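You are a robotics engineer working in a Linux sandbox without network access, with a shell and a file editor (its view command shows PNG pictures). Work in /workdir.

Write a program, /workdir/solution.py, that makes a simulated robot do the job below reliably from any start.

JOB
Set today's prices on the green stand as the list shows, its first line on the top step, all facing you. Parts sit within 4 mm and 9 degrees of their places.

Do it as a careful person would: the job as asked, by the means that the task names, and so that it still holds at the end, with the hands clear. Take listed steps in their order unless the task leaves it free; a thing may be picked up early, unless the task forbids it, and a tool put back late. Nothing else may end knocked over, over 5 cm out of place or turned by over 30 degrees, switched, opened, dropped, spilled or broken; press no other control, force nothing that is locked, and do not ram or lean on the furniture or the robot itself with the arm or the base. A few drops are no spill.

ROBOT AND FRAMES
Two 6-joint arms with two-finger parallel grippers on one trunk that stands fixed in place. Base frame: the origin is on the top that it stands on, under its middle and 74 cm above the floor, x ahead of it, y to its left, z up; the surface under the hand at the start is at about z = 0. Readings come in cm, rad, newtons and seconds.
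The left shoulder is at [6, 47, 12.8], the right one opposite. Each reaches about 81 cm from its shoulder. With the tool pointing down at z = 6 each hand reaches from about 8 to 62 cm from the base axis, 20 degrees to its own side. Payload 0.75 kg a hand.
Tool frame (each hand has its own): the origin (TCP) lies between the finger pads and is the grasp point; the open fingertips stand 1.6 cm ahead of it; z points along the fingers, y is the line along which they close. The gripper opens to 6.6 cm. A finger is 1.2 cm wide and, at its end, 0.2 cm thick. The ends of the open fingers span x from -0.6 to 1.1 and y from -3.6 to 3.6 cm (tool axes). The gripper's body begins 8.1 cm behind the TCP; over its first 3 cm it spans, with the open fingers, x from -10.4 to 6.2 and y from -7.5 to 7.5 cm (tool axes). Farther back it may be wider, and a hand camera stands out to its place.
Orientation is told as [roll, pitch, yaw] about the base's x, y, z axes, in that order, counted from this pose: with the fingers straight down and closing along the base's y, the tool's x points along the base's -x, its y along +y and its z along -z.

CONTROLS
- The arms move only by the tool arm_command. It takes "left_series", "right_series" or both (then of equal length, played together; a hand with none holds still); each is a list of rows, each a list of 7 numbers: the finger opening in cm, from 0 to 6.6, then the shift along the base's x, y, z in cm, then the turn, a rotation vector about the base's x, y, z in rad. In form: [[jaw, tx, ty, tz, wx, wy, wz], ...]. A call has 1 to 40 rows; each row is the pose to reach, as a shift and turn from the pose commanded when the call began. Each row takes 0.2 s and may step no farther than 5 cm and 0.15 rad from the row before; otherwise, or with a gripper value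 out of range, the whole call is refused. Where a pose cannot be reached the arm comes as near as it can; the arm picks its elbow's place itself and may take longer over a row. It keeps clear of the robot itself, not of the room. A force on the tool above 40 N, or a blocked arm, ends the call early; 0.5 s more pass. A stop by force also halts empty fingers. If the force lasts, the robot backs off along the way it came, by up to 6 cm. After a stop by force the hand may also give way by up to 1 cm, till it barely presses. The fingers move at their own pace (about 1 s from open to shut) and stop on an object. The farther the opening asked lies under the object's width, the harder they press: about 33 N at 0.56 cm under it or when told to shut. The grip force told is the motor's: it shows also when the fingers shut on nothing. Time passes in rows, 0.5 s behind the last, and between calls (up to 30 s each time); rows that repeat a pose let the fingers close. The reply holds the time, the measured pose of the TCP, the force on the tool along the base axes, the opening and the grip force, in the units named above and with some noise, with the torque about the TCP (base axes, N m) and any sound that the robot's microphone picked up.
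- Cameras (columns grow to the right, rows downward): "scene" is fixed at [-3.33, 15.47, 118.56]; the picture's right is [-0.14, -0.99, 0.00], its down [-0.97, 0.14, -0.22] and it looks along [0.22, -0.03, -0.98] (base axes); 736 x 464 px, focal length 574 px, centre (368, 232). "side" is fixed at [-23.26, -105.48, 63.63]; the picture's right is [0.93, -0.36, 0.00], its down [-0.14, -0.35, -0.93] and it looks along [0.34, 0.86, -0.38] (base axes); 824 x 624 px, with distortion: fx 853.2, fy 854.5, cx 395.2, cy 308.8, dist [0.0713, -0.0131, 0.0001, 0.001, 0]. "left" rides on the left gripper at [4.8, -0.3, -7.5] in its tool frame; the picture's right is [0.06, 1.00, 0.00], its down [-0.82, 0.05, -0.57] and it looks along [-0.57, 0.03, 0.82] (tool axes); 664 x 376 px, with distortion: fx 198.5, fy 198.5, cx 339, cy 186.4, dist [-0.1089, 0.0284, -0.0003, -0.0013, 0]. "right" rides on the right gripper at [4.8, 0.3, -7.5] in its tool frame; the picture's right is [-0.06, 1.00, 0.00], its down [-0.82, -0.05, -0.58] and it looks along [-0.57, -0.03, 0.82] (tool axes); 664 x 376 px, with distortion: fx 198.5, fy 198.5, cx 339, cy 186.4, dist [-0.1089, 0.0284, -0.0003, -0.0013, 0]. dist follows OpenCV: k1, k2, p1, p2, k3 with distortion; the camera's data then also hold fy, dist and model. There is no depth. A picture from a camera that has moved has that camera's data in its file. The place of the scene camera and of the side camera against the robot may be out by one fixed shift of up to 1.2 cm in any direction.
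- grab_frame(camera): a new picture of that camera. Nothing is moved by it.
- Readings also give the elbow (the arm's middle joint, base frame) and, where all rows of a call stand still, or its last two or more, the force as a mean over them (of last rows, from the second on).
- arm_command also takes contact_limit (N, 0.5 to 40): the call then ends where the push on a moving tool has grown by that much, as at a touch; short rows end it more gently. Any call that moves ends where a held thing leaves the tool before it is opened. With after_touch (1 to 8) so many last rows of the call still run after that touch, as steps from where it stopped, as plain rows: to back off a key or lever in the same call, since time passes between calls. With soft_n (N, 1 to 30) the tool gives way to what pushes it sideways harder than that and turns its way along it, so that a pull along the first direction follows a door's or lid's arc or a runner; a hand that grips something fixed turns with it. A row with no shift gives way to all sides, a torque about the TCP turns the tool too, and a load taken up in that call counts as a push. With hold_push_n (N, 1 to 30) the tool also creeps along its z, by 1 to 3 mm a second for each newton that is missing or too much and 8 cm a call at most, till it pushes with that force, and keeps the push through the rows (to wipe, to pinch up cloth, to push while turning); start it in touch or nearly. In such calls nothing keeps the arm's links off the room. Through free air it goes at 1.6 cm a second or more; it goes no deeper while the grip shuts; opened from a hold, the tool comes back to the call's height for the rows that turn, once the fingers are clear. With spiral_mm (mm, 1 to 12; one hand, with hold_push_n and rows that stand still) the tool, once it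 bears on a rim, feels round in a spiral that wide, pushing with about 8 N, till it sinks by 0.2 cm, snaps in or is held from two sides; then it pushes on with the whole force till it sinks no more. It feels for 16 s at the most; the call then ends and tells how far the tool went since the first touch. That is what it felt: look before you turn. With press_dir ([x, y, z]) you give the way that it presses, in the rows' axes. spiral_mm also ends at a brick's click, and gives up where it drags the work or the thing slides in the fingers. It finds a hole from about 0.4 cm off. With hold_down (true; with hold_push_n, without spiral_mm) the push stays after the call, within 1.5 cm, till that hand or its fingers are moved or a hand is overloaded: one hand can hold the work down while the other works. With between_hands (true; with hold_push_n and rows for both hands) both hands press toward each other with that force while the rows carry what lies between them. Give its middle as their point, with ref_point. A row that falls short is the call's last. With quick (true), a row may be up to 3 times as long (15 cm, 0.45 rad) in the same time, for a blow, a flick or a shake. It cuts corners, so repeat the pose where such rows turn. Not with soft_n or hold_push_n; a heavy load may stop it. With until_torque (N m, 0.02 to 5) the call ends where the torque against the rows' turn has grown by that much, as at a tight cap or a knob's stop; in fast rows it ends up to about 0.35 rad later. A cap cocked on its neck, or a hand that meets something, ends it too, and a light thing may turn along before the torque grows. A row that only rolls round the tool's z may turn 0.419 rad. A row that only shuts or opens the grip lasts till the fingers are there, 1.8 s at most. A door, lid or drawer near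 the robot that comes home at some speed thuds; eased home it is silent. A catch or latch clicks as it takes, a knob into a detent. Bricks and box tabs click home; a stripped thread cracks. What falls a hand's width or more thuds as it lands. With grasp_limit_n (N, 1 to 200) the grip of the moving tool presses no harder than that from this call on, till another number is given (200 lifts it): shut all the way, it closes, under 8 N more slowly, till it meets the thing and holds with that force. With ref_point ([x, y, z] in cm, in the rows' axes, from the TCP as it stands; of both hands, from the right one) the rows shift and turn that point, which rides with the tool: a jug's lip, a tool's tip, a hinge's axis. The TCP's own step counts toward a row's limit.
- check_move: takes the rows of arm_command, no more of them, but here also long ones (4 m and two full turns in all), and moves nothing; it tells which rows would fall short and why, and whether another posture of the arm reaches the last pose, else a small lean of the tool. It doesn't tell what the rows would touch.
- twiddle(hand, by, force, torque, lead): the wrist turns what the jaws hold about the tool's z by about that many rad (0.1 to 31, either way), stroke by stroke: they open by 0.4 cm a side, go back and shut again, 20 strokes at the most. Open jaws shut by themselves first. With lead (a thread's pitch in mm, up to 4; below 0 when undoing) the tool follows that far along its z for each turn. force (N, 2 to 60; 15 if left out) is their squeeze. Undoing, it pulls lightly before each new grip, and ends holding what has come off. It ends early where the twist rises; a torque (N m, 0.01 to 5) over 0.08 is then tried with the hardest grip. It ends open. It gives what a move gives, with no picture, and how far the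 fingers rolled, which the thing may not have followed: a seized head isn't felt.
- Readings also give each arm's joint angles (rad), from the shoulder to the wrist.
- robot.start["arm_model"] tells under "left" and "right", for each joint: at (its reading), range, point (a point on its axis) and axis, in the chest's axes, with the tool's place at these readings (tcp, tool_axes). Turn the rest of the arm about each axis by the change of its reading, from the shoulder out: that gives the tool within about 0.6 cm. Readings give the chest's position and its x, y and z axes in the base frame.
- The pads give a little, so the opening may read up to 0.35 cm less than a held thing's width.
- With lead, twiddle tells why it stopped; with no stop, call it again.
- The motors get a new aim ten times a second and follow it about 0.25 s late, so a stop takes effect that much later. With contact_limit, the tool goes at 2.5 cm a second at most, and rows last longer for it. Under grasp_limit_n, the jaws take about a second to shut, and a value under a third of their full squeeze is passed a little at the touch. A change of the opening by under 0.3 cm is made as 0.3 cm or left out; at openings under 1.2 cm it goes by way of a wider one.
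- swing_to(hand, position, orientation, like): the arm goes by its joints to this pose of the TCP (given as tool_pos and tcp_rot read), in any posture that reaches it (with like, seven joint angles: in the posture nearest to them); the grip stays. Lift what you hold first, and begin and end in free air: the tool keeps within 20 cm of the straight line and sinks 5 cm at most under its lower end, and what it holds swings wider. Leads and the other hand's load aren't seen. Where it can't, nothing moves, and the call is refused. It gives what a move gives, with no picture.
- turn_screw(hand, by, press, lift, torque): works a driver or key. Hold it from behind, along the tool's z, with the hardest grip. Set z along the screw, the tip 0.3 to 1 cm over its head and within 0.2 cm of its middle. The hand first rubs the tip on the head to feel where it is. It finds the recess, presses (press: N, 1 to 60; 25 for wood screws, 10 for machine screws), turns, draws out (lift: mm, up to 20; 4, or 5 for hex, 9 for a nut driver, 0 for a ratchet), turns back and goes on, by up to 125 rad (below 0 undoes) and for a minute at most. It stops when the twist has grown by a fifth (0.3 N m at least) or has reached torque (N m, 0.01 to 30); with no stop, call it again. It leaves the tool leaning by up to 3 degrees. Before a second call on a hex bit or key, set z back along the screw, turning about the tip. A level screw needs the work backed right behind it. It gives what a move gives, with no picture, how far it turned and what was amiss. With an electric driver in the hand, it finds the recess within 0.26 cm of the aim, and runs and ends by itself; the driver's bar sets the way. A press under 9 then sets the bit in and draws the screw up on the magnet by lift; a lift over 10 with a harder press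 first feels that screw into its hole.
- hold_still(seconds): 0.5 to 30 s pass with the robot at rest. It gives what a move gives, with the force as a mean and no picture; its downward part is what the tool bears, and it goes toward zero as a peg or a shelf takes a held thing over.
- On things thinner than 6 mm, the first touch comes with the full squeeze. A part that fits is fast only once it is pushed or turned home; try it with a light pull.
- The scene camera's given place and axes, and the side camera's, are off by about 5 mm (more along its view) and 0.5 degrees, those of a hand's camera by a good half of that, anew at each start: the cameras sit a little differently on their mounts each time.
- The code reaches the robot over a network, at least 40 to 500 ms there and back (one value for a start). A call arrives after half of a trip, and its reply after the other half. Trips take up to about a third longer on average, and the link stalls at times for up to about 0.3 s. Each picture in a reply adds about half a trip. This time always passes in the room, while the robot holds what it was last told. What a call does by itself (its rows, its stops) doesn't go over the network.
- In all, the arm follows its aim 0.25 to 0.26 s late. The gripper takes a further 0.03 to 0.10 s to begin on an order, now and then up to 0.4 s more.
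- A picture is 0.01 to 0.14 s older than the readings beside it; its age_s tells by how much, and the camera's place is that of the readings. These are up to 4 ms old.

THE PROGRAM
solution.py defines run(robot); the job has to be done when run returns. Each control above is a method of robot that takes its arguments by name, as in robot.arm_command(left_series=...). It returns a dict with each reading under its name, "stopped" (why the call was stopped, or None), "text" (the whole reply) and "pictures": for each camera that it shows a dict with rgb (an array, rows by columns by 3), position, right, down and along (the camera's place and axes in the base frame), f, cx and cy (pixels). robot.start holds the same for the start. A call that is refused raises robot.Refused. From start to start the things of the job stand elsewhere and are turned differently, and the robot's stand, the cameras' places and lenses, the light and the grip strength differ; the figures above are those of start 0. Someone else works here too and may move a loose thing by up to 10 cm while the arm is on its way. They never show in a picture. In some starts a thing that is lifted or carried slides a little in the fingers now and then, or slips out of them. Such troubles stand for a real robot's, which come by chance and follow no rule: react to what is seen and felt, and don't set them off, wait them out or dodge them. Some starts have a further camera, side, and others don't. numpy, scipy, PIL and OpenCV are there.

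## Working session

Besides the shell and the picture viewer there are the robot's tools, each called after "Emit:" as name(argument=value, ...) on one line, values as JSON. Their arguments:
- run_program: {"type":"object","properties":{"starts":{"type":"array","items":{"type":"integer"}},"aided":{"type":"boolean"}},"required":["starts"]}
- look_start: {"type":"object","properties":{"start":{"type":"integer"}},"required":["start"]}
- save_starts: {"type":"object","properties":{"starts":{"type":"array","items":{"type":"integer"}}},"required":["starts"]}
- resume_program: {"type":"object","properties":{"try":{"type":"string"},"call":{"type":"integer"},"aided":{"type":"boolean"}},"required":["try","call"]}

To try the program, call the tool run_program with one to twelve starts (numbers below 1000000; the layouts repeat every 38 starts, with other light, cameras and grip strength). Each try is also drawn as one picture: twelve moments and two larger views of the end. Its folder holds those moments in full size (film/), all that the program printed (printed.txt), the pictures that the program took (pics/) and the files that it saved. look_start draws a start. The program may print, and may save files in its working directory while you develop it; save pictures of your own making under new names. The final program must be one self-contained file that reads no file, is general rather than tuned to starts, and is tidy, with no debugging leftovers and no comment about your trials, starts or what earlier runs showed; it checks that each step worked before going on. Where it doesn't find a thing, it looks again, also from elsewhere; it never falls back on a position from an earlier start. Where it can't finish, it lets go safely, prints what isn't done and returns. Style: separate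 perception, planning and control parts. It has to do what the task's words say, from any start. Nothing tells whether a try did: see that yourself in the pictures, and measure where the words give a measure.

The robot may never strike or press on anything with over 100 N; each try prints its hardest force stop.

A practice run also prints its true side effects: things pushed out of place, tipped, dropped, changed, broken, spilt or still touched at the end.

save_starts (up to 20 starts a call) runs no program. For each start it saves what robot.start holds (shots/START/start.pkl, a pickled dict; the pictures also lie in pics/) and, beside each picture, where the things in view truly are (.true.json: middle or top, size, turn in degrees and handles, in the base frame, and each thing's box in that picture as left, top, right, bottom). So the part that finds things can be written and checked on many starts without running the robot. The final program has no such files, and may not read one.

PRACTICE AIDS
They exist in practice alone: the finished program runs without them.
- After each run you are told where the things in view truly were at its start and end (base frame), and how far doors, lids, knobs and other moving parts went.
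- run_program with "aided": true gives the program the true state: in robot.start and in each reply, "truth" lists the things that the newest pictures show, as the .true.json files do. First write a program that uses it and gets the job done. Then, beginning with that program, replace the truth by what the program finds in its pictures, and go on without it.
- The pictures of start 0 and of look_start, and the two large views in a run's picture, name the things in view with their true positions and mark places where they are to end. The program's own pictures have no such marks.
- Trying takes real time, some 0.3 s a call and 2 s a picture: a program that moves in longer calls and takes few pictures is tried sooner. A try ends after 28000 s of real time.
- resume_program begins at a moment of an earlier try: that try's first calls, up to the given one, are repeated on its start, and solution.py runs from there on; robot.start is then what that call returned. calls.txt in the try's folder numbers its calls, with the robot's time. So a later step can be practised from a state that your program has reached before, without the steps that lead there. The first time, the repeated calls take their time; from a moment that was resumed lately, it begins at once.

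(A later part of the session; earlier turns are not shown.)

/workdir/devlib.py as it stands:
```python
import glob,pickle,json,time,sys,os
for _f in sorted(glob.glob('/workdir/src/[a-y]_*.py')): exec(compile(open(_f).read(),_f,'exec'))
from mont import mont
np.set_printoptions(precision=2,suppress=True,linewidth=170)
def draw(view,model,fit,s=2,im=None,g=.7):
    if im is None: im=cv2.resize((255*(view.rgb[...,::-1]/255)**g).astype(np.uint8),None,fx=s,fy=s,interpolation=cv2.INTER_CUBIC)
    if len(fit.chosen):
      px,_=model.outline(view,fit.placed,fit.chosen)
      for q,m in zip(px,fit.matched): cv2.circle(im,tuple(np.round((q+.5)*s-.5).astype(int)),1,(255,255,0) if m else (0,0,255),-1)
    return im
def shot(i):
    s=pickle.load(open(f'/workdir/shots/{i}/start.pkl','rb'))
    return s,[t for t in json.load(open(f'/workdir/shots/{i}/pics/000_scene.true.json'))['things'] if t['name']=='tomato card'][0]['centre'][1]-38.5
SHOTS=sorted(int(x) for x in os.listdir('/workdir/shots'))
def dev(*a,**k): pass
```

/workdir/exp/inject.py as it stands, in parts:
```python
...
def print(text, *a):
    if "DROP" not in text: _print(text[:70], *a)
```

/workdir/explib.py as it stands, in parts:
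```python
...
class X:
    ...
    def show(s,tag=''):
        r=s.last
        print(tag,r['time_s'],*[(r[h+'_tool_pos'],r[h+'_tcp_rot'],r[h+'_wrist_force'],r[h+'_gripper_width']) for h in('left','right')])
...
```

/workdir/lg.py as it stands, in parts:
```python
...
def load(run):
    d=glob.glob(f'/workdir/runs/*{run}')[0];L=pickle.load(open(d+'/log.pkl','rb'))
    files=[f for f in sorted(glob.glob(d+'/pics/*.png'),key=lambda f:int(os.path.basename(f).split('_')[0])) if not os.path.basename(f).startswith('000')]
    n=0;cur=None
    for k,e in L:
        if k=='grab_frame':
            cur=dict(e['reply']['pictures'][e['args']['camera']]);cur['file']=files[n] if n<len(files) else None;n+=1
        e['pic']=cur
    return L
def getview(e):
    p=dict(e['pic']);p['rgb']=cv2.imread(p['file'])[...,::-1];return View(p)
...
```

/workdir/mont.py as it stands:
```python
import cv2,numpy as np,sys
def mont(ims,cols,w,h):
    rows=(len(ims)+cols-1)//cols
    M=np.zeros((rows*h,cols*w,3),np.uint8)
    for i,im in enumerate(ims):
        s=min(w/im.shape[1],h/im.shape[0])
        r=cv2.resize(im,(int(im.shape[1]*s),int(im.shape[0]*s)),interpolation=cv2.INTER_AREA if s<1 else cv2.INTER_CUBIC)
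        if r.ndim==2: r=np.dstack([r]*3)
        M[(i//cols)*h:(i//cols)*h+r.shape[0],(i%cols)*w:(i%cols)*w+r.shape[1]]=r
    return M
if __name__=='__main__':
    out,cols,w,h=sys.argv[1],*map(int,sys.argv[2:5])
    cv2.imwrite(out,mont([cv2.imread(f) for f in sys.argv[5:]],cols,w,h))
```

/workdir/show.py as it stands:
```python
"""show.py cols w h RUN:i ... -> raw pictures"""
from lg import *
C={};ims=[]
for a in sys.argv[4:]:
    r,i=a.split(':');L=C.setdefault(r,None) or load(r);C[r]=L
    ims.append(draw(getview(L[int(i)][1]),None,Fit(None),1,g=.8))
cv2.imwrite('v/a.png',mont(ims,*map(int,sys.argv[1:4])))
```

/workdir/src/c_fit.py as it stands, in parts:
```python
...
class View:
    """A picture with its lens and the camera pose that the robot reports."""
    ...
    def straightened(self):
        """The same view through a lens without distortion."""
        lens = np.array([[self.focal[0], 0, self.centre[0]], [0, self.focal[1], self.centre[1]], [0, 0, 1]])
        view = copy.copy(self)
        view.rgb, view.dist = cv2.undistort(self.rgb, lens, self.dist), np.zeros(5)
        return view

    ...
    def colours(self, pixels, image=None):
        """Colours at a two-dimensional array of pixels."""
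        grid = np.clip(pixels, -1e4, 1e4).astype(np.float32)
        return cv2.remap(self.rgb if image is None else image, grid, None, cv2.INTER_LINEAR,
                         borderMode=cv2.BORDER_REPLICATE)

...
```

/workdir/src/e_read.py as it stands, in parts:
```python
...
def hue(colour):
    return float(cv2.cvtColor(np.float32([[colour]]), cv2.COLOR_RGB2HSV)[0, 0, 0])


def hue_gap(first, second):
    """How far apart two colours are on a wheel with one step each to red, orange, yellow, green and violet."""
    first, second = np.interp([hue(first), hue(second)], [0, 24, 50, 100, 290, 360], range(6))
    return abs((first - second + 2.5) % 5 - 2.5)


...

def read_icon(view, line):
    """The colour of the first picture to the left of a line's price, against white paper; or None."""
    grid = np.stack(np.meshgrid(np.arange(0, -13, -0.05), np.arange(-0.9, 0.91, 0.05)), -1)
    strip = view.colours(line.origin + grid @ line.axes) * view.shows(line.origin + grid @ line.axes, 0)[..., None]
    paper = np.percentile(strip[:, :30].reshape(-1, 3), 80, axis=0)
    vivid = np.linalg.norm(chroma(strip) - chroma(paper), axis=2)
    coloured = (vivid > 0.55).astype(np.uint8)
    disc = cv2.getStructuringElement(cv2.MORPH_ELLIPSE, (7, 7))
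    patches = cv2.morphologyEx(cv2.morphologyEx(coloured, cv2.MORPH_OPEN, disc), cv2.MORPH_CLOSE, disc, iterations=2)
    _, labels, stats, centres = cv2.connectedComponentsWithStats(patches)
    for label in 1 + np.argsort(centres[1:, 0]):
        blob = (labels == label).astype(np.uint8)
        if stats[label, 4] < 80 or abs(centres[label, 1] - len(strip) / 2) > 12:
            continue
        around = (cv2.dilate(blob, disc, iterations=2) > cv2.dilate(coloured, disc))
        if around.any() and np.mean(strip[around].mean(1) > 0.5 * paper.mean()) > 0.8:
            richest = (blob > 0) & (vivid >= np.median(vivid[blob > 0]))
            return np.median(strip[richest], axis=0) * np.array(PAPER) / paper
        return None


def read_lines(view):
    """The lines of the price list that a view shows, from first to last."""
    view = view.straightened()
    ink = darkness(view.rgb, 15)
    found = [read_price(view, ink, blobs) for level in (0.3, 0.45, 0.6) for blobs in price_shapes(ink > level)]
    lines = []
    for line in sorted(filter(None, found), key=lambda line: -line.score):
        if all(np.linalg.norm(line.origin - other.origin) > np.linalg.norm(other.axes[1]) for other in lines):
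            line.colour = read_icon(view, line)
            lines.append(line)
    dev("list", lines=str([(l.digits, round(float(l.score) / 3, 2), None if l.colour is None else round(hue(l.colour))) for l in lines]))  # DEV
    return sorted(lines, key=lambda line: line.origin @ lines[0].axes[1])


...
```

Emit:
run_program(starts=[111,112,113,114,115,116,117,118,119,120,121,122], aided=true)

```text
start 111: the program ran to its end; ended at 863 s after 509 calls; force stops 0; side effects: none; picture: runs/016_start111/film.png
truly, at the start (base frame, cm): tomato card middle [26.2, 38.5, 5.7], turned -90.0 degrees; number one tile middle [21.0, 31.5, 4.5], turned -90.0 degrees; number two tile middle [15.8, -16.5, 3.3], turned -90.0 degrees; number five tile middle [21.0, 26.5, 4.5], turned -90.0 degrees; aubergine card middle [26.2, -28.5, 5.7], turned -90.0 degrees; number one tile middle [21.0, -16.5, 4.5], turned -90.0 degrees; number four tile middle [15.8, 31.5, 3.3], turned -90.0 degrees; number zero tile middle [15.8, 26.5, 3.3], turned -90.0 degrees; carrot card middle [21.0, 38.5, 4.5], turned -90.0 degrees; number zero tile middle [15.8, -21.5, 3.3], turned -90.0 degrees; number seven tile middle [31.4, -21.5, 6.9], turned -90.0 degrees; number five tile middle [26.2, -16.5, 5.7], turned -90.0 degrees; lime card middle [21.0, -28.5, 4.5], turned -90.0 degrees; number zero tile middle [26.2, -21.5, 5.7], turned -90.0 degrees; number eight tile middle [26.2, 31.5, 5.7], turned -90.0 degrees; number zero tile middle [31.4, -16.5, 6.9], turned -90.0 degrees
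truly, at the end (base frame, cm): tomato card middle [31.8, 13.6, 10.0], turned -90.0 degrees; number one tile middle [31.8, 5.6, 10.0], turned -90.0 degrees; number two tile middle [31.8, -0.2, 10.0], turned -90.0 degrees; number five tile middle [21.4, -5.3, 5.6], turned -90.0 degrees; aubergine card middle [26.6, 13.4, 7.8], turned -90.0 degrees; number one tile middle [26.6, 5.5, 7.8], turned -90.0 degrees; number four tile middle [26.6, -0.1, 7.8], turned -90.0 degrees; number zero tile middle [21.4, 5.6, 5.6], turned -90.0 degrees; carrot card middle [21.4, 13.6, 5.6], turned -90.0 degrees; number zero tile middle [16.3, -5.4, 3.4], turned -90.0 degrees; number seven tile middle [21.4, -0.2, 5.6], turned -90.0 degrees; number five tile middle [31.8, -5.3, 10.0], turned -91.0 degrees; lime card middle [16.2, 13.6, 3.4], turned -90.0 degrees; number zero tile middle [16.3, 5.6, 3.4], turned -90.0 degrees; number eight tile middle [16.2, -0.1, 3.4], turned -90.0 degrees; number zero tile middle [26.6, -5.3, 7.8], turned -90.0 degrees
The prices are set.
cpu 31

start 112: the program ran to its end; ended at 670 s after 494 calls; force stops 0; side effects: none; picture: runs/016_start112/film.png
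truly, at the start (base frame, cm): tomato card middle [26.2, 43.5, 5.7], turned -90.0 degrees; number one tile middle [21.0, 36.5, 4.5], turned -90.0 degrees; number two tile middle [15.8, -11.5, 3.3], turned -90.0 degrees; number five tile middle [21.0, 31.5, 4.5], turned -90.0 degrees; aubergine card middle [26.2, -23.5, 5.7], turned -90.0 degrees; number one tile middle [21.0, -11.5, 4.5], turned -90.0 degrees; number four tile middle [15.8, 36.5, 3.3], turned -90.0 degrees; number zero tile middle [15.8, 31.5, 3.3], turned -90.0 degrees; carrot card middle [21.0, 43.5, 4.5], turned -90.0 degrees; number zero tile middle [15.8, -16.5, 3.3], turned -90.0 degrees; number seven tile middle [31.4, -16.5, 6.9], turned -90.0 degrees; number five tile middle [26.2, -11.5, 5.7], turned -90.0 degrees; lime card middle [21.0, -23.5, 4.5], turned -90.0 degrees; number zero tile middle [26.2, -16.5, 5.7], turned -90.0 degrees; number eight tile middle [26.2, 36.5, 5.7], turned -90.0 degrees; number zero tile middle [31.4, -11.5, 6.9], turned -90.0 degrees
truly, at the end (base frame, cm): tomato card middle [31.8, 18.5, 10.0], turned -90.0 degrees; number one tile middle [21.2, 35.2, 3.5], turned -138.0 degrees; number two tile middle [31.8, 4.9, 10.0], turned -90.0 degrees; number five tile middle [21.5, -0.3, 5.6], turned -90.0 degrees; aubergine card middle [26.6, 18.5, 7.8], turned -90.0 degrees; number one tile middle [26.5, 10.4, 7.8], turned -90.0 degrees; number four tile middle [26.5, 5.0, 7.8], turned -90.0 degrees; number zero tile middle [21.3, 10.5, 5.6], turned -90.0 degrees; carrot card middle [21.4, 18.5, 5.6], turned -89.0 degrees; number zero tile middle [16.2, -0.3, 3.4], turned -90.0 degrees; number seven tile middle [21.4, 4.9, 5.6], turned -90.0 degrees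; number five tile middle [31.8, -0.3, 10.0], turned -90.0 degrees; lime card middle [16.2, 18.6, 3.4], turned -90.0 degrees; number zero tile middle [16.2, 10.5, 3.4], turned -90.0 degrees; number eight tile middle [16.3, 4.9, 3.4], turned -90.0 degrees; number zero tile middle [26.5, -0.3, 7.8], turned -90.0 degrees
A step failed: the left arm was stopped: stopped in row 7 (left hand): the held thing left the tool; the commanded pose is now the measured one.
A step failed: the lost piece is not seen standing where the fingers could take it.
Not done: slot 2 of step 4 of the green stand is empty.
cpu 42

start 113: the program ran to its end; ended at 708 s after 546 calls; force stops 0; side effects: none; picture: runs/016_start113/film.png
truly, at the start (base frame, cm): tomato card middle [26.2, 38.5, 5.7], turned -90.0 degrees; number one tile middle [21.0, 31.5, 4.5], turned -90.0 degrees; number two tile middle [15.8, -16.5, 3.3], turned -90.0 degrees; number five tile middle [21.0, 26.5, 4.5], turned -90.0 degrees; aubergine card middle [26.2, -28.5, 5.7], turned -90.0 degrees; number one tile middle [21.0, -16.5, 4.5], turned -90.0 degrees; number four tile middle [15.8, 31.5, 3.3], turned -90.0 degrees; number zero tile middle [15.8, 26.5, 3.3], turned -90.0 degrees; carrot card middle [21.0, 38.5, 4.5], turned -90.0 degrees; number zero tile middle [15.8, -21.5, 3.3], turned -90.0 degrees; number seven tile middle [31.4, -21.5, 6.9], turned -90.0 degrees; number five tile middle [26.2, -16.5, 5.7], turned -90.0 degrees; lime card middle [21.0, -28.5, 4.5], turned -90.0 degrees; number zero tile middle [26.2, -21.5, 5.7], turned -90.0 degrees; number eight tile middle [26.2, 31.5, 5.7], turned -90.0 degrees; number zero tile middle [31.4, -16.5, 6.9], turned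 -90.0 degrees
truly, at the end (base frame, cm): tomato card middle [31.8, 13.5, 10.0], turned -90.0 degrees; number one tile middle [31.7, 5.4, 10.0], turned -90.0 degrees; number two tile middle [31.8, -0.2, 10.0], turned -90.0 degrees; number five tile middle [21.4, -5.4, 5.6], turned -90.0 degrees; aubergine card middle [26.6, 13.4, 7.8], turned -90.0 degrees; number one tile middle [26.5, 5.5, 7.8], turned -90.0 degrees; number four tile middle [26.5, 0.0, 7.8], turned -90.0 degrees; number zero tile middle [21.4, 5.5, 5.6], turned -90.0 degrees; carrot card middle [21.3, 13.5, 5.6], turned -90.0 degrees; number zero tile middle [16.2, -5.3, 3.4], turned -90.0 degrees; number seven tile middle [21.4, -0.2, 5.6], turned -90.0 degrees; number five tile middle [31.8, -5.3, 10.0], turned -90.0 degrees; lime card middle [16.2, 13.6, 3.4], turned -90.0 degrees; number zero tile middle [16.2, 5.5, 3.4], turned -90.0 degrees; number eight tile middle [16.1, 0.0, 3.4], turned -90.0 degrees; number zero tile middle [26.6, -5.4, 7.8], turned -90.0 degrees
The prices are set.
cpu 33

start 114: the program ran to its end; ended at 658 s after 485 calls; force stops 0; side effects: none; picture: runs/016_start114/film.png
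truly, at the start (base frame, cm): tomato card middle [26.2, 38.5, 5.7], turned -90.0 degrees; number one tile middle [21.0, 31.5, 4.5], turned -90.0 degrees; number two tile middle [15.8, -16.5, 3.3], turned -90.0 degrees; number five tile middle [21.0, 26.5, 4.5], turned -90.0 degrees; aubergine card middle [26.2, -28.5, 5.7], turned -90.0 degrees; number one tile middle [21.0, -16.5, 4.5], turned -90.0 degrees; number four tile middle [15.8, 31.5, 3.3], turned -90.0 degrees; number zero tile middle [15.8, 26.5, 3.3], turned -90.0 degrees; carrot card middle [21.0, 38.5, 4.5], turned -90.0 degrees; number zero tile middle [15.8, -21.5, 3.3], turned -90.0 degrees; number seven tile middle [31.4, -21.5, 6.9], turned -90.0 degrees; number five tile middle [26.2, -16.5, 5.7], turned -90.0 degrees; lime card middle [21.0, -28.5, 4.5], turned -90.0 degrees; number zero tile middle [26.2, -21.5, 5.7], turned -90.0 degrees; number eight tile middle [26.2, 31.5, 5.7], turned -90.0 degrees; number zero tile middle [31.4, -16.5, 6.9], turned -90.0 degrees
truly, at the end (base frame, cm): tomato card middle [31.8, 13.6, 10.0], turned -90.0 degrees; number one tile middle [31.7, 5.6, 10.0], turned -90.0 degrees; number two tile middle [31.8, -0.1, 10.0], turned -90.0 degrees; number five tile middle [21.4, -5.3, 5.6], turned -90.0 degrees; aubergine card middle [26.6, 13.5, 7.8], turned -90.0 degrees; number one tile middle [26.6, 5.4, 7.8], turned -90.0 degrees; number four tile middle [26.6, -0.1, 7.8], turned -90.0 degrees; number zero tile middle [21.4, 5.5, 5.6], turned -90.0 degrees; carrot card middle [21.4, 13.6, 5.6], turned -90.0 degrees; number zero tile middle [16.2, -5.4, 3.4], turned -90.0 degrees; number seven tile middle [21.3, -0.2, 5.6], turned -90.0 degrees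; number five tile middle [31.7, -5.4, 10.0], turned -90.0 degrees; lime card middle [16.2, 13.4, 3.4], turned -90.0 degrees; number zero tile middle [16.1, 5.4, 3.4], turned -90.0 degrees; number eight tile middle [16.2, -0.1, 3.4], turned -90.0 degrees; number zero tile middle [26.6, -5.4, 7.8], turned -90.0 degrees
The prices are set.
cpu 29

start 115: the program ran to its end; ended at 754 s after 495 calls; force stops 0; side effects: none; picture: runs/016_start115/film.png
truly, at the start (base frame, cm): tomato card middle [26.2, 43.5, 5.7], turned -90.0 degrees; number one tile middle [21.0, 36.5, 4.5], turned -90.0 degrees; number two tile middle [15.8, -11.5, 3.3], turned -90.0 degrees; number five tile middle [21.0, 31.5, 4.5], turned -90.0 degrees; aubergine card middle [26.2, -23.5, 5.7], turned -90.0 degrees; number one tile middle [21.0, -11.5, 4.5], turned -90.0 degrees; number four tile middle [15.8, 36.5, 3.3], turned -90.0 degrees; number zero tile middle [15.8, 31.5, 3.3], turned -90.0 degrees; carrot card middle [21.0, 43.5, 4.5], turned -90.0 degrees; number zero tile middle [15.8, -16.5, 3.3], turned -90.0 degrees; number seven tile middle [31.4, -16.5, 6.9], turned -90.0 degrees; number five tile middle [26.2, -11.5, 5.7], turned -90.0 degrees; lime card middle [21.0, -23.5, 4.5], turned -90.0 degrees; number zero tile middle [26.2, -16.5, 5.7], turned -90.0 degrees; number eight tile middle [26.2, 36.5, 5.7], turned -90.0 degrees; number zero tile middle [31.4, -11.5, 6.9], turned -90.0 degrees
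truly, at the end (base frame, cm): tomato card middle [31.8, 18.5, 10.0], turned -90.0 degrees; number one tile middle [31.8, 10.5, 10.0], turned -90.0 degrees; number two tile middle [31.8, 4.8, 10.0], turned -90.0 degrees; number five tile middle [31.8, -0.2, 10.0], turned -90.0 degrees; aubergine card middle [26.6, 18.4, 7.8], turned -90.0 degrees; number one tile middle [26.6, 10.5, 7.8], turned -90.0 degrees; number four tile middle [26.6, 4.9, 7.8], turned -90.0 degrees; number zero tile middle [21.5, 10.5, 5.6], turned -90.0 degrees; carrot card middle [21.4, 18.6, 5.6], turned -90.0 degrees; number zero tile middle [16.2, -0.4, 3.4], turned -90.0 degrees; number seven tile middle [21.6, 4.9, 5.6], turned -90.0 degrees; number five tile middle [21.5, -0.4, 5.6], turned -90.0 degrees; lime card middle [16.2, 18.6, 3.4], turned -90.0 degrees; number zero tile middle [16.2, 10.5, 3.4], turned -90.0 degrees; number eight tile middle [16.2, 4.9, 3.4], turned -90.0 degrees; number zero tile middle [26.6, -0.3, 7.8], turned -90.0 degrees
The prices are set.
cpu 31

start 116: the program ran to its end; ended at 829 s after 503 calls; force stops 0; side effects: none; picture: runs/016_start116/film.png
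truly, at the start (base frame, cm): tomato card middle [26.2, 38.5, 5.7], turned -90.0 degrees; number one tile middle [21.0, 31.5, 4.5], turned -90.0 degrees; number two tile middle [15.8, -16.5, 3.3], turned -90.0 degrees; number five tile middle [21.0, 26.5, 4.5], turned -90.0 degrees; aubergine card middle [26.2, -28.5, 5.7], turned -90.0 degrees; number one tile middle [21.0, -16.5, 4.5], turned -90.0 degrees; number four tile middle [15.8, 31.5, 3.3], turned -90.0 degrees; number zero tile middle [15.8, 26.5, 3.3], turned -90.0 degrees; carrot card middle [21.0, 38.5, 4.5], turned -90.0 degrees; number zero tile middle [15.8, -21.5, 3.3], turned -90.0 degrees; number seven tile middle [31.4, -21.5, 6.9], turned -90.0 degrees; number five tile middle [26.2, -16.5, 5.7], turned -90.0 degrees; lime card middle [21.0, -28.5, 4.5], turned -90.0 degrees; number zero tile middle [26.2, -21.5, 5.7], turned -90.0 degrees; number eight tile middle [26.2, 31.5, 5.7], turned -90.0 degrees; number zero tile middle [31.4, -16.5, 6.9], turned -90.0 degrees
truly, at the end (base frame, cm): tomato card middle [31.8, 13.6, 10.0], turned -90.0 degrees; number one tile middle [31.8, 5.5, 10.0], turned -90.0 degrees; number two tile middle [31.8, 0.0, 10.0], turned -90.0 degrees; number five tile middle [21.4, -5.2, 5.6], turned -90.0 degrees; aubergine card middle [26.6, 13.6, 7.8], turned -90.0 degrees; number one tile middle [26.6, 5.5, 7.8], turned -90.0 degrees; number four tile middle [26.8, -0.1, 7.8], turned -90.0 degrees; number zero tile middle [21.4, 5.4, 5.6], turned -90.0 degrees; carrot card middle [21.4, 13.5, 5.6], turned -89.0 degrees; number zero tile middle [16.2, -5.3, 3.4], turned -90.0 degrees; number seven tile middle [21.4, -0.1, 5.6], turned -90.0 degrees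; number five tile middle [31.8, -5.3, 10.0], turned -90.0 degrees; lime card middle [16.2, 13.5, 3.4], turned -90.0 degrees; number zero tile middle [16.2, 5.6, 3.4], turned -90.0 degrees; number eight tile middle [16.3, 0.0, 3.4], turned -90.0 degrees; number zero tile middle [26.6, -5.3, 7.8], turned -90.0 degrees
The prices are set.
cpu 33

start 117: the program ran to its end; ended at 656 s after 511 calls; force stops 0; side effects: none; picture: runs/016_start117/film.png
truly, at the start (base frame, cm): tomato card middle [26.2, 38.5, 5.7], turned -90.0 degrees; number one tile middle [21.0, 31.5, 4.5], turned -90.0 degrees; number two tile middle [15.8, -16.5, 3.3], turned -90.0 degrees; number five tile middle [21.0, 26.5, 4.5], turned -90.0 degrees; aubergine card middle [26.2, -28.5, 5.7], turned -90.0 degrees; number one tile middle [21.0, -16.5, 4.5], turned -90.0 degrees; number four tile middle [15.8, 31.5, 3.3], turned -90.0 degrees; number zero tile middle [15.8, 26.5, 3.3], turned -90.0 degrees; carrot card middle [21.0, 38.5, 4.5], turned -90.0 degrees; number zero tile middle [15.8, -21.5, 3.3], turned -90.0 degrees; number seven tile middle [31.4, -21.5, 6.9], turned -90.0 degrees; number five tile middle [26.2, -16.5, 5.7], turned -90.0 degrees; lime card middle [21.0, -28.5, 4.5], turned -90.0 degrees; number zero tile middle [26.2, -21.5, 5.7], turned -90.0 degrees; number eight tile middle [26.2, 31.5, 5.7], turned -90.0 degrees; number zero tile middle [31.4, -16.5, 6.9], turned -90.0 degrees
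truly, at the end (base frame, cm): tomato card middle [31.7, 13.5, 10.0], turned -90.0 degrees; number one tile middle [31.9, 5.5, 10.0], turned -90.0 degrees; number two tile middle [31.8, -0.1, 10.0], turned -90.0 degrees; number five tile middle [21.3, -5.2, 5.6], turned -90.0 degrees; aubergine card middle [26.6, 13.5, 7.8], turned -90.0 degrees; number one tile middle [26.6, 5.5, 7.8], turned -90.0 degrees; number four tile middle [26.7, -0.1, 7.8], turned -90.0 degrees; number zero tile middle [21.4, 5.5, 5.6], turned -90.0 degrees; carrot card middle [21.4, 13.6, 5.6], turned -90.0 degrees; number zero tile middle [16.1, -5.3, 3.4], turned -90.0 degrees; number seven tile middle [21.4, -0.1, 5.6], turned -90.0 degrees; number five tile middle [31.7, -5.2, 10.0], turned -90.0 degrees; lime card middle [16.2, 13.5, 3.4], turned -90.0 degrees; number zero tile middle [16.3, 5.4, 3.4], turned -90.0 degrees; number eight tile middle [16.2, -0.1, 3.4], turned -90.0 degrees; number zero tile middle [26.6, -5.3, 7.8], turned -90.0 degrees
The prices are set.
cpu 31

start 118: the program ran to its end; ended at 930 s after 549 calls; force stops 0; side effects: none; picture: runs/016_start118/film.png
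truly, at the start (base frame, cm): tomato card middle [26.2, 38.5, 5.7], turned -90.0 degrees; number one tile middle [21.0, 31.5, 4.5], turned -90.0 degrees; number two tile middle [15.8, -16.5, 3.3], turned -90.0 degrees; number five tile middle [21.0, 26.5, 4.5], turned -90.0 degrees; aubergine card middle [26.2, -28.5, 5.7], turned -90.0 degrees; number one tile middle [21.0, -16.5, 4.5], turned -90.0 degrees; number four tile middle [15.8, 31.5, 3.3], turned -90.0 degrees; number zero tile middle [15.8, 26.5, 3.3], turned -90.0 degrees; carrot card middle [21.0, 38.5, 4.5], turned -90.0 degrees; number zero tile middle [15.8, -21.5, 3.3], turned -90.0 degrees; number seven tile middle [31.4, -21.5, 6.9], turned -90.0 degrees; number five tile middle [26.2, -16.5, 5.7], turned -90.0 degrees; lime card middle [21.0, -28.5, 4.5], turned -90.0 degrees; number zero tile middle [26.2, -21.5, 5.7], turned -90.0 degrees; number eight tile middle [26.2, 31.5, 5.7], turned -90.0 degrees; number zero tile middle [31.4, -16.5, 6.9], turned -90.0 degrees
truly, at the end (base frame, cm): tomato card middle [31.8, 13.5, 10.0], turned -90.0 degrees; number one tile middle [31.7, 5.6, 10.0], turned -90.0 degrees; number two tile middle [31.7, -0.1, 10.0], turned -90.0 degrees; number five tile middle [21.3, -5.3, 5.6], turned -90.0 degrees; aubergine card middle [26.6, 13.5, 7.8], turned -90.0 degrees; number one tile middle [26.6, 5.5, 7.8], turned -90.0 degrees; number four tile middle [26.6, -0.1, 7.8], turned -90.0 degrees; number zero tile middle [21.5, 5.5, 5.6], turned -90.0 degrees; carrot card middle [21.4, 13.6, 5.6], turned -90.0 degrees; number zero tile middle [16.2, -5.3, 3.4], turned -90.0 degrees; number seven tile middle [21.3, -0.2, 5.6], turned -90.0 degrees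; number five tile middle [31.8, -5.4, 10.0], turned -90.0 degrees; lime card middle [16.2, 13.4, 3.4], turned -90.0 degrees; number zero tile middle [16.2, 5.5, 3.4], turned -91.0 degrees; number eight tile middle [16.2, 0.0, 3.4], turned -90.0 degrees; number zero tile middle [26.5, -5.4, 7.8], turned -90.0 degrees
The prices are set.
cpu 32

start 119: the program ran to its end; ended at 70 s after 41 calls; force stops 0; side effects: none; picture: runs/016_start119/film.png
truly, at the start (base frame, cm): tomato card middle [26.2, 38.5, 5.7], turned -90.0 degrees; number one tile middle [21.0, 31.5, 4.5], turned -90.0 degrees; number two tile middle [15.8, -16.5, 3.3], turned -90.0 degrees; number five tile middle [21.0, 26.5, 4.5], turned -90.0 degrees; aubergine card middle [26.2, -28.5, 5.7], turned -90.0 degrees; number one tile middle [21.0, -16.5, 4.5], turned -90.0 degrees; number four tile middle [15.8, 31.5, 3.3], turned -90.0 degrees; number zero tile middle [15.8, 26.5, 3.3], turned -90.0 degrees; carrot card middle [21.0, 38.5, 4.5], turned -90.0 degrees; number zero tile middle [15.8, -21.5, 3.3], turned -90.0 degrees; number seven tile middle [31.4, -21.5, 6.9], turned -90.0 degrees; number five tile middle [26.2, -16.5, 5.7], turned -90.0 degrees; lime card middle [21.0, -28.5, 4.5], turned -90.0 degrees; number zero tile middle [26.2, -21.5, 5.7], turned -90.0 degrees; number eight tile middle [26.2, 31.5, 5.7], turned -90.0 degrees; number zero tile middle [31.4, -16.5, 6.9], turned -90.0 degrees
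truly, at the end (base frame, cm): tomato card middle [26.2, 38.5, 5.7], turned -90.0 degrees; number one tile middle [21.0, 31.5, 4.5], turned -90.0 degrees; number two tile middle [15.8, -16.5, 3.3], turned -90.0 degrees; number five tile middle [21.0, 26.5, 4.5], turned -90.0 degrees; aubergine card middle [26.2, -28.5, 5.7], turned -90.0 degrees; number one tile middle [21.0, -16.5, 4.5], turned -90.0 degrees; number four tile middle [15.8, 31.5, 3.3], turned -90.0 degrees; number zero tile middle [15.8, 26.5, 3.3], turned -90.0 degrees; carrot card middle [21.0, 38.5, 4.5], turned -90.0 degrees; number zero tile middle [15.8, -21.5, 3.3], turned -90.0 degrees; number seven tile middle [31.4, -21.5, 6.9], turned -90.0 degrees; number five tile middle [26.2, -16.5, 5.7], turned -90.0 degrees; lime card middle [21.0, -28.5, 4.5], turned -90.0 degrees; number zero tile middle [26.2, -21.5, 5.7], turned -90.0 degrees; number eight tile middle [26.2, 31.5, 5.7], turned -90.0 degrees; number zero tile middle [31.4, -16.5, 6.9], turned -90.0 degrees
A step failed: the price list cannot be read.
Not done: slot 1 of step 1 of the green stand is empty.
Not done: slot 2 of step 1 of the green stand is empty.
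Not done: slot 3 of step 1 of the green stand is empty.
Not done: slot 4 of step 1 of the green stand is empty.
Not done: slot 1 of step 2 of the green stand is empty.
Not done: slot 2 of step 2 of the green stand is empty.
Not done: slot 3 of step 2 of the green stand is empty.
Not done: slot 4 of step 2 of the green stand is empty.
Not done: slot 1 of step 3 of the green stand is empty.
Not done: slot 2 of step 3 of the green stand is empty.
Not done: slot 3 of step 3 of the green stand is empty.
Not done: slot 4 of step 3 of the green stand is empty.
Not done: slot 1 of step 4 of the green stand is empty.
Not done: slot 2 of step 4 of the green stand is empty.
Not done: slot 3 of step 4 of the green stand is empty.
Not done: slot 4 of step 4 of the green stand is empty.
cpu 13

start 120: the program ran to its end; ended at 902 s after 533 calls; force stops 0; side effects: none; picture: runs/016_start120/film.png
truly, at the start (base frame, cm): tomato card middle [26.2, 38.5, 5.7], turned -90.0 degrees; number one tile middle [21.0, 31.5, 4.5], turned -90.0 degrees; number two tile middle [15.8, -16.5, 3.3], turned -90.0 degrees; number five tile middle [21.0, 26.5, 4.5], turned -90.0 degrees; aubergine card middle [26.2, -28.5, 5.7], turned -90.0 degrees; number one tile middle [21.0, -16.5, 4.5], turned -90.0 degrees; number four tile middle [15.8, 31.5, 3.3], turned -90.0 degrees; number zero tile middle [15.8, 26.5, 3.3], turned -90.0 degrees; carrot card middle [21.0, 38.5, 4.5], turned -90.0 degrees; number zero tile middle [15.8, -21.5, 3.3], turned -90.0 degrees; number seven tile middle [31.4, -21.5, 6.9], turned -90.0 degrees; number five tile middle [26.2, -16.5, 5.7], turned -90.0 degrees; lime card middle [21.0, -28.5, 4.5], turned -90.0 degrees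; number zero tile middle [26.2, -21.5, 5.7], turned -90.0 degrees; number eight tile middle [26.2, 31.5, 5.7], turned -90.0 degrees; number zero tile middle [31.4, -16.5, 6.9], turned -90.0 degrees
truly, at the end (base frame, cm): tomato card middle [31.8, 13.5, 10.0], turned -90.0 degrees; number one tile middle [31.8, 5.5, 10.0], turned -90.0 degrees; number two tile middle [31.8, -0.1, 10.0], turned -90.0 degrees; number five tile middle [21.4, -5.2, 5.6], turned -90.0 degrees; aubergine card middle [26.6, 13.5, 7.8], turned -90.0 degrees; number one tile middle [26.7, 5.5, 7.8], turned -90.0 degrees; number four tile middle [26.6, 0.0, 7.8], turned -90.0 degrees; number zero tile middle [21.4, 5.4, 5.6], turned -90.0 degrees; carrot card middle [21.4, 13.6, 5.6], turned -90.0 degrees; number zero tile middle [16.2, -5.3, 3.4], turned -90.0 degrees; number seven tile middle [21.3, -0.2, 5.6], turned -90.0 degrees; number five tile middle [31.8, -5.4, 10.0], turned -90.0 degrees; lime card middle [16.2, 13.4, 3.4], turned -90.0 degrees; number zero tile middle [16.2, 5.5, 3.4], turned -90.0 degrees; number eight tile middle [16.2, -0.1, 3.4], turned -90.0 degrees; number zero tile middle [26.7, -5.3, 7.8], turned -90.0 degrees
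The prices are set.
cpu 33

start 121: the program ran to its end; ended at 738 s after 525 calls; force stops 0; side effects: none; picture: runs/016_start121/film.png
truly, at the start (base frame, cm): tomato card middle [26.2, 38.5, 5.7], turned -90.0 degrees; number one tile middle [21.0, 31.5, 4.5], turned -90.0 degrees; number two tile middle [15.8, -16.5, 3.3], turned -90.0 degrees; number five tile middle [21.0, 26.5, 4.5], turned -90.0 degrees; aubergine card middle [26.2, -28.5, 5.7], turned -90.0 degrees; number one tile middle [21.0, -16.5, 4.5], turned -90.0 degrees; number four tile middle [15.8, 31.5, 3.3], turned -90.0 degrees; number zero tile middle [15.8, 26.5, 3.3], turned -90.0 degrees; carrot card middle [21.0, 38.5, 4.5], turned -90.0 degrees; number zero tile middle [15.8, -21.5, 3.3], turned -90.0 degrees; number seven tile middle [31.4, -21.5, 6.9], turned -90.0 degrees; number five tile middle [26.2, -16.5, 5.7], turned -90.0 degrees; lime card middle [21.0, -28.5, 4.5], turned -90.0 degrees; number zero tile middle [26.2, -21.5, 5.7], turned -90.0 degrees; number eight tile middle [26.2, 31.5, 5.7], turned -90.0 degrees; number zero tile middle [31.4, -16.5, 6.9], turned -90.0 degrees
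truly, at the end (base frame, cm): tomato card middle [31.8, 13.6, 10.0], turned -90.0 degrees; number one tile middle [31.8, 5.5, 10.0], turned -90.0 degrees; number two tile middle [31.8, -0.1, 10.0], turned -90.0 degrees; number five tile middle [21.4, -5.2, 5.6], turned -90.0 degrees; aubergine card middle [26.5, 13.5, 7.8], turned -90.0 degrees; number one tile middle [26.5, 5.5, 7.8], turned -90.0 degrees; number four tile middle [26.6, 0.0, 7.8], turned -89.0 degrees; number zero tile middle [21.4, 5.6, 5.6], turned -90.0 degrees; carrot card middle [21.4, 13.6, 5.6], turned -90.0 degrees; number zero tile middle [16.2, -5.2, 3.4], turned -90.0 degrees; number seven tile middle [21.6, -0.2, 5.6], turned -90.0 degrees; number five tile middle [31.8, -5.4, 10.0], turned -90.0 degrees; lime card middle [16.2, 13.5, 3.4], turned -90.0 degrees; number zero tile middle [16.2, 5.5, 3.4], turned -90.0 degrees; number eight tile middle [16.1, 0.0, 3.4], turned -90.0 degrees; number zero tile middle [26.7, -5.4, 7.8], turned -90.0 degrees
The prices are set.
cpu 31

start 122: the program ran to its end; ended at 897 s after 535 calls; force stops 0; side effects: none; picture: runs/016_start122/film.png
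truly, at the start (base frame, cm): tomato card middle [26.2, 38.5, 5.7], turned -90.0 degrees; number one tile middle [21.0, 31.5, 4.5], turned -90.0 degrees; number two tile middle [15.8, -16.5, 3.3], turned -90.0 degrees; number five tile middle [21.0, 26.5, 4.5], turned -90.0 degrees; aubergine card middle [26.2, -28.5, 5.7], turned -90.0 degrees; number one tile middle [21.0, -16.5, 4.5], turned -90.0 degrees; number four tile middle [15.8, 31.5, 3.3], turned -90.0 degrees; number zero tile middle [15.8, 26.5, 3.3], turned -90.0 degrees; carrot card middle [21.0, 38.5, 4.5], turned -90.0 degrees; number zero tile middle [15.8, -21.5, 3.3], turned -90.0 degrees; number seven tile middle [31.4, -21.5, 6.9], turned -90.0 degrees; number five tile middle [26.2, -16.5, 5.7], turned -90.0 degrees; lime card middle [21.0, -28.5, 4.5], turned -90.0 degrees; number zero tile middle [26.2, -21.5, 5.7], turned -90.0 degrees; number eight tile middle [26.2, 31.5, 5.7], turned -90.0 degrees; number zero tile middle [31.4, -16.5, 6.9], turned -90.0 degrees
truly, at the end (base frame, cm): tomato card middle [31.7, 13.6, 10.0], turned -90.0 degrees; number one tile middle [31.8, 5.5, 10.0], turned -90.0 degrees; number two tile middle [31.9, -0.2, 10.0], turned -90.0 degrees; number five tile middle [21.4, -5.2, 5.6], turned -90.0 degrees; aubergine card middle [26.6, 13.5, 7.8], turned -90.0 degrees; number one tile middle [26.6, 5.6, 7.8], turned -90.0 degrees; number four tile middle [26.6, -0.1, 7.8], turned -90.0 degrees; number zero tile middle [21.4, 5.5, 5.6], turned -90.0 degrees; carrot card middle [21.4, 13.6, 5.6], turned -90.0 degrees; number zero tile middle [16.2, -5.4, 3.4], turned -90.0 degrees; number seven tile middle [21.4, -0.1, 5.6], turned -90.0 degrees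; number five tile middle [31.8, -5.3, 10.0], turned -90.0 degrees; lime card middle [16.2, 13.5, 3.4], turned -90.0 degrees; number zero tile middle [16.1, 5.4, 3.4], turned -90.0 degrees; number eight tile middle [16.1, 0.0, 3.4], turned -90.0 degrees; number zero tile middle [26.8, -5.4, 7.8], turned -90.0 degrees
The prices are set.
cpu 32
```

```bash
cd /workdir && python rep.py 016 | grep -v '^==' | cut -c1-150; python lg.py 016_start119 0 200 list trouble; python - <<'EOF'
from lg import *
L=load('016_start119');I=[i for i,(k,e) in enumerate(L) if k=='list']
os.system('python show.py 3 560 340 '+' '.join('016_start119:%d'%i for i in I[:9]))
EOF
```

```text
16 moves, looks 13.4 
1237 arm_command stopped in row 7 (left hand): the held thing left the tool; the commanded pose is now the measured one
1238 trouble text=the left arm was stopped: stopped in row 7 (left hand): the held thing left the tool; the commanded pose is now the measured one
1281 trouble text=the lost piece is not seen standing where the fingers could take it
16 moves, looks 12.7 55:r00/14(0.0 -0.2 -3) 976:l22/12in1.0
16 moves, looks 14.4 173:r01/24
16 moves, looks 12.6 45:r00/16(0.0 -0.2 -3) 588:l11/12(-0.1 -0.5 1)
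16 moves, looks 12.9 1032:l22/13in1.0
16 moves, looks 13.2 
16 moves, looks 13.4 
16 moves, looks 14.5 
74 trouble text=the price list cannot be read
0 moves, looks 0.0 
16 moves, looks 13.9 1447:l30/14(-0.1 -0.3 5)
16 moves, looks 13.8 
16 moves, looks 14.1 
40 list lines=[((1, 4, 0), 0.95, 289), ((0, 7, 5), 0.94, None), ((0, 8, 0), 0.94, 98), ((1, 2, 5), 0.94, 3)]
42 list lines=[((1, 2, 5), 0.96, None), ((0, 7, 5), 0.95, None), ((1, 4, 0), 0.92, None)]
45 list lines=[((0, 7, 5), 0.94, None), ((1, 4, 0), 0.93, 289), ((1, 2, 5), 0.92, 3)]
48 list lines=[((0, 7, 5), 0.94, None), ((1, 4, 0), 0.93, 292), ((1, 2, 5), 0.92, None)]
51 list lines=[((1, 4, 0), 0.91, 288), ((1, 2, 5), 0.91, 3)]
54 list lines=[((1, 2, 5), 0.83, None)]
57 list lines=[((1, 4, 0), 0.95, None), ((1, 2, 5), 0.95, None), ((0, 7, 5), 0.95, None)]
61 list lines=[]
64 list lines=[]
67 list lines=[]
70 list lines=[]
73 list lines=[]
74 trouble text=the price list cannot be read
```

View /workdir/v/a.png

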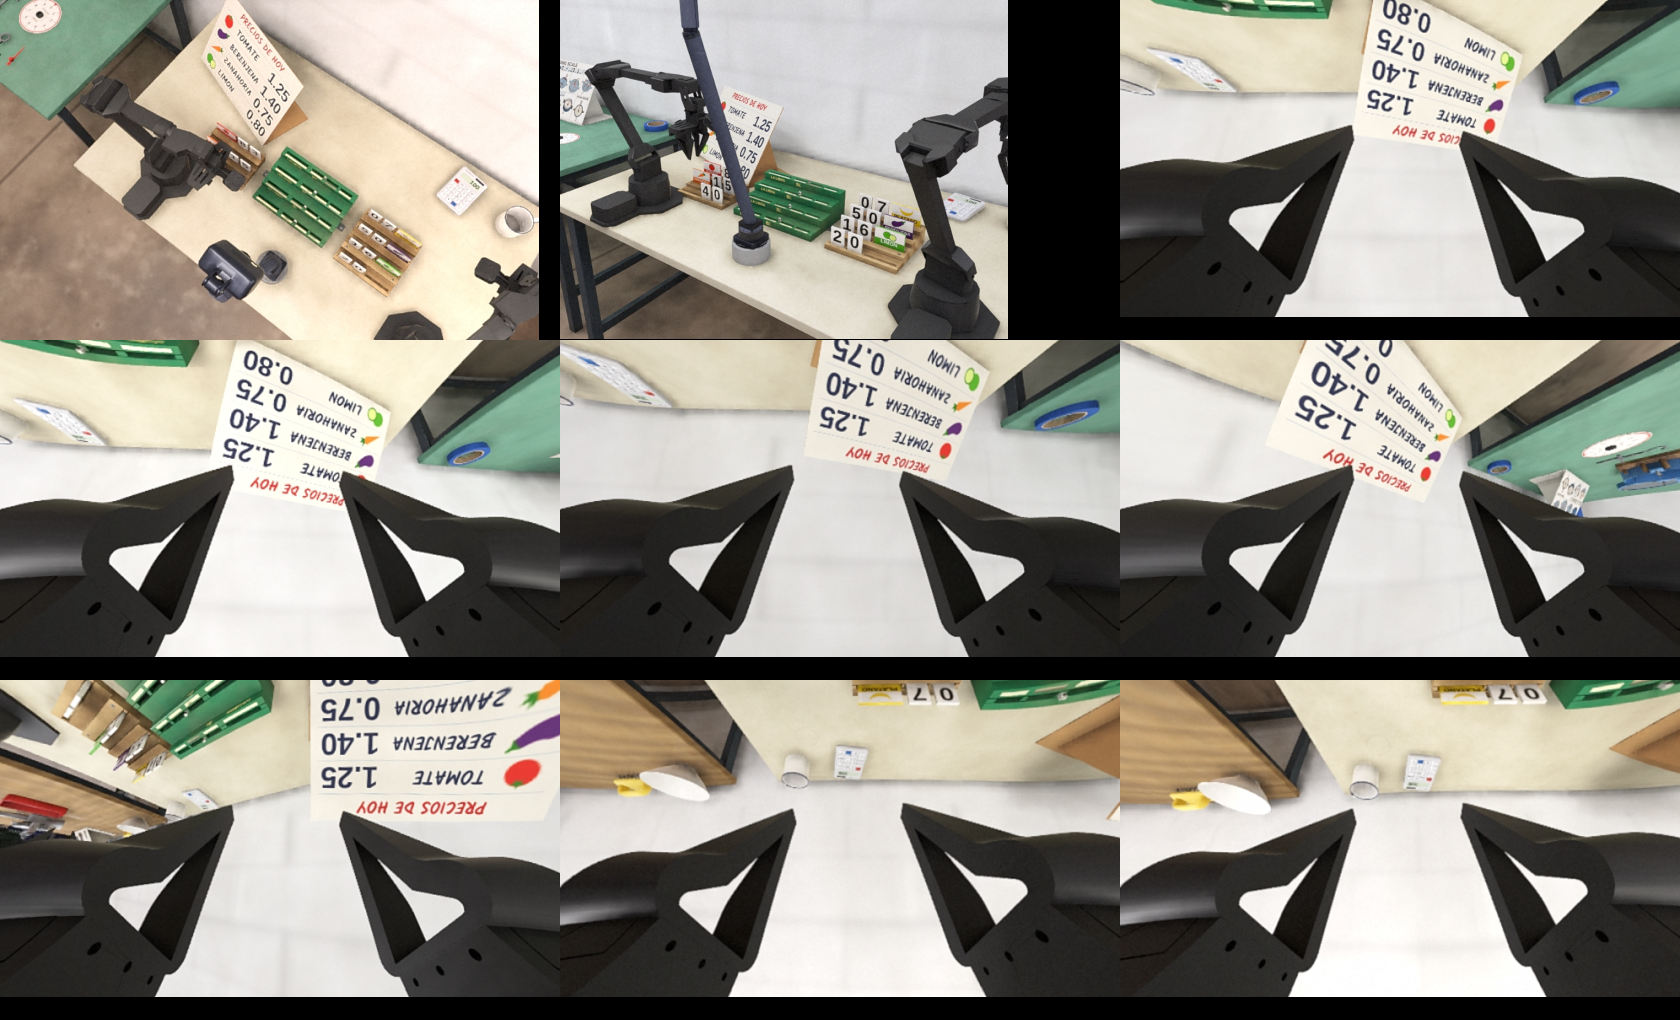

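```bash
cd /workdir && cat > mklist.py <<'EOF'
from lg import *
import devlib
out=[]
def add(key,v):
    s=v.straightened()
    for l in read_lines(v):
        grid=np.stack(np.meshgrid(np.arange(0,-13,-.05),np.arange(-.9,.91,.05)),-1)
        out.append((key,l.digits,l.colour,l))
    return s
VS={}
for d in sorted(glob.glob('runs/01[1-9]*')):
    if not os.path.exists(d+'/log.pkl'): continue
    L=load(os.path.basename(d))
    for i,(k,e) in enumerate(L):
        if k=='list': key=d[5:]+':%d'%i+e['pic']['file'].split('_')[-1][:2];VS[key]=getview(e);add(key,VS[key])
for i in SHOTS:
    for c in('scene','side'):
        p=shot(i)[0]['pictures']
        if c in p: key='s%d%s'%(i,c[:2]);VS[key]=View(p[c]);add(key,VS[key])
for v in VS.values(): v.rgb=v.rgb.astype(np.uint8)
pickle.dump((VS,out),open('v/lists.pkl','wb'))
import collections
print(len(VS));print(sorted(collections.Counter((k[-2:],d,c is not None) for k,d,c,l in out).items()))
ims=[]
for k,d,c,l in out:
    if c is None and k[-2:]!='si':
        v=VS[k];v.rgb=np.float32(v.rgb);s=v.straightened();grid=np.stack(np.meshgrid(np.arange(-13,3,.05),np.arange(-1.5,1.51,.05)),-1)
        im=np.uint8(s.colours(l.origin+grid@l.axes)[...,::-1]).copy();cv2.putText(im,k,(0,10),0,.4,(255,0,0));ims.append(im)
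print(len(ims));cv2.imwrite('v/a.png',mont(ims[:60],5,320,61))
EOF
python mklist.py
```

```text
180
[(('le', (0, 7, 5), False), 17), (('le', (0, 7, 5), True), 2), (('le', (0, 8, 0), True), 12), (('le', (1, 2, 5), False), 9), (('le', (1, 2, 5), True), 11), (('le', (1, 4, 0), False), 3), (('le', (1, 4, 0), True), 16), (('sc', (0, 7, 5), False), 3), (('sc', (0, 7, 5), True), 61), (('sc', (0, 8, 0), False), 5), (('sc', (0, 8, 0), True), 64), (('sc', (1, 2, 5), False), 4), (('sc', (1, 2, 5), True), 66), (('sc', (1, 4, 0), False), 2), (('sc', (1, 4, 0), True), 66), (('si', (0, 7, 5), False), 17), (('si', (0, 7, 5), True), 15), (('si', (0, 8, 0), False), 1), (('si', (0, 8, 0), True), 22), (('si', (1, 2, 5), False), 24), (('si', (1, 2, 5), True), 7), (('si', (1, 4, 0), False), 16), (('si', (1, 4, 0), True), 16)]
43
```

View /workdir/v/a.png

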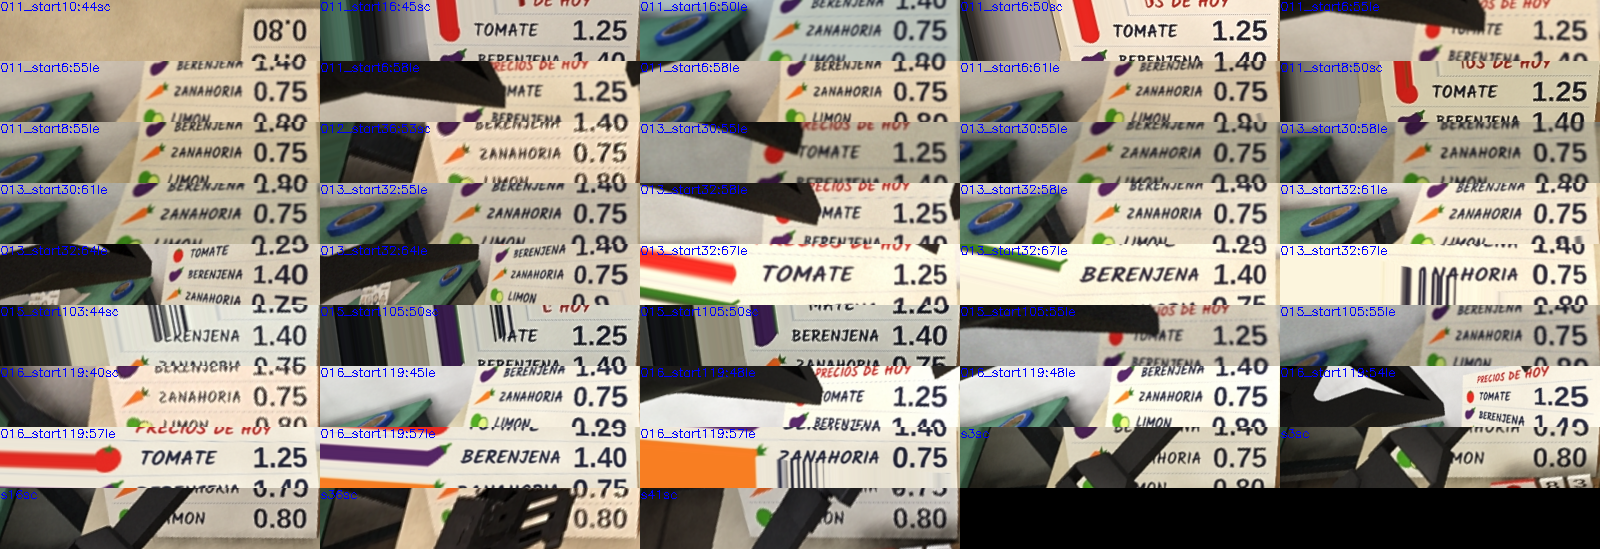

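```bash
cd /workdir && cat > t38.py <<'EOF'
from lg import *
import devlib,inspect,collections
VS,out=pickle.load(open('v/lists.pkl','rb'))
SS={}
for k,v in VS.items(): v.rgb=np.float32(v.rgb);SS[k]=v.straightened()
src=open('src/e_read.py').read();src=src[src.index('def read_icon'):src.index('def read_lines')]
REF={(1,2,5):(220,30,25),(1,4,0):(80,20,95),(0,7,5):(240,110,20),(0,8,0):(70,160,25)}
for o,a,vv in [(7,80,.55),(5,50,.55),(5,35,.55),(5,25,.55),(5,35,.45),(4,35,.55),(4,45,.55),(3,45,.55)]:
    g=dict(vars(devlib));exec(src.replace('cv2.MORPH_OPEN, disc','cv2.MORPH_OPEN, cv2.getStructuringElement(cv2.MORPH_ELLIPSE, (%d, %d))'%(o,o)).replace('< 80','< %d'%a).replace('> 0.55','> %f'%vv),g)
    n=collections.Counter();bad=[];gaps=[]
    for k,d,c,l in out:
        c=g['read_icon'](SS[k],l)
        if c is not None:
            n[k[-2:]]+=1;n[k[-2:]+'C']+=d==(0,7,5);gap=hue_gap(c,REF[d]);gaps.append(gap)
            if gap>.3: bad.append((k,d,round(hue(c))))
    print(o,a,vv,sorted(n.items()),bad)
EOF
python t38.py
```

```text
7 80 0.55 [('le', 41), ('leC', 2), ('sc', 257), ('scC', 61), ('si', 60), ('siC', 15)] []
5 50 0.55 [('le', 56), ('leC', 15), ('sc', 259), ('scC', 63), ('si', 74), ('siC', 29)] []
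5 35 0.55 [('le', 57), ('leC', 16), ('sc', 259), ('scC', 63), ('si', 74), ('siC', 29)] []
5 25 0.55 [('le', 57), ('leC', 16), ('sc', 259), ('scC', 63), ('si', 74), ('siC', 29)] []
5 35 0.45 [('le', 57), ('leC', 16), ('sc', 259), ('scC', 63), ('si', 72), ('siC', 29)] []
4 35 0.55 [('le', 57), ('leC', 16), ('sc', 259), ('scC', 63), ('si', 71), ('siC', 28)] []
4 45 0.55 [('le', 57), ('leC', 16), ('sc', 259), ('scC', 63), ('si', 71), ('siC', 28)] []
3 45 0.55 [('le', 57), ('leC', 16), ('sc', 259), ('scC', 63), ('si', 73), ('siC', 28)] []
```

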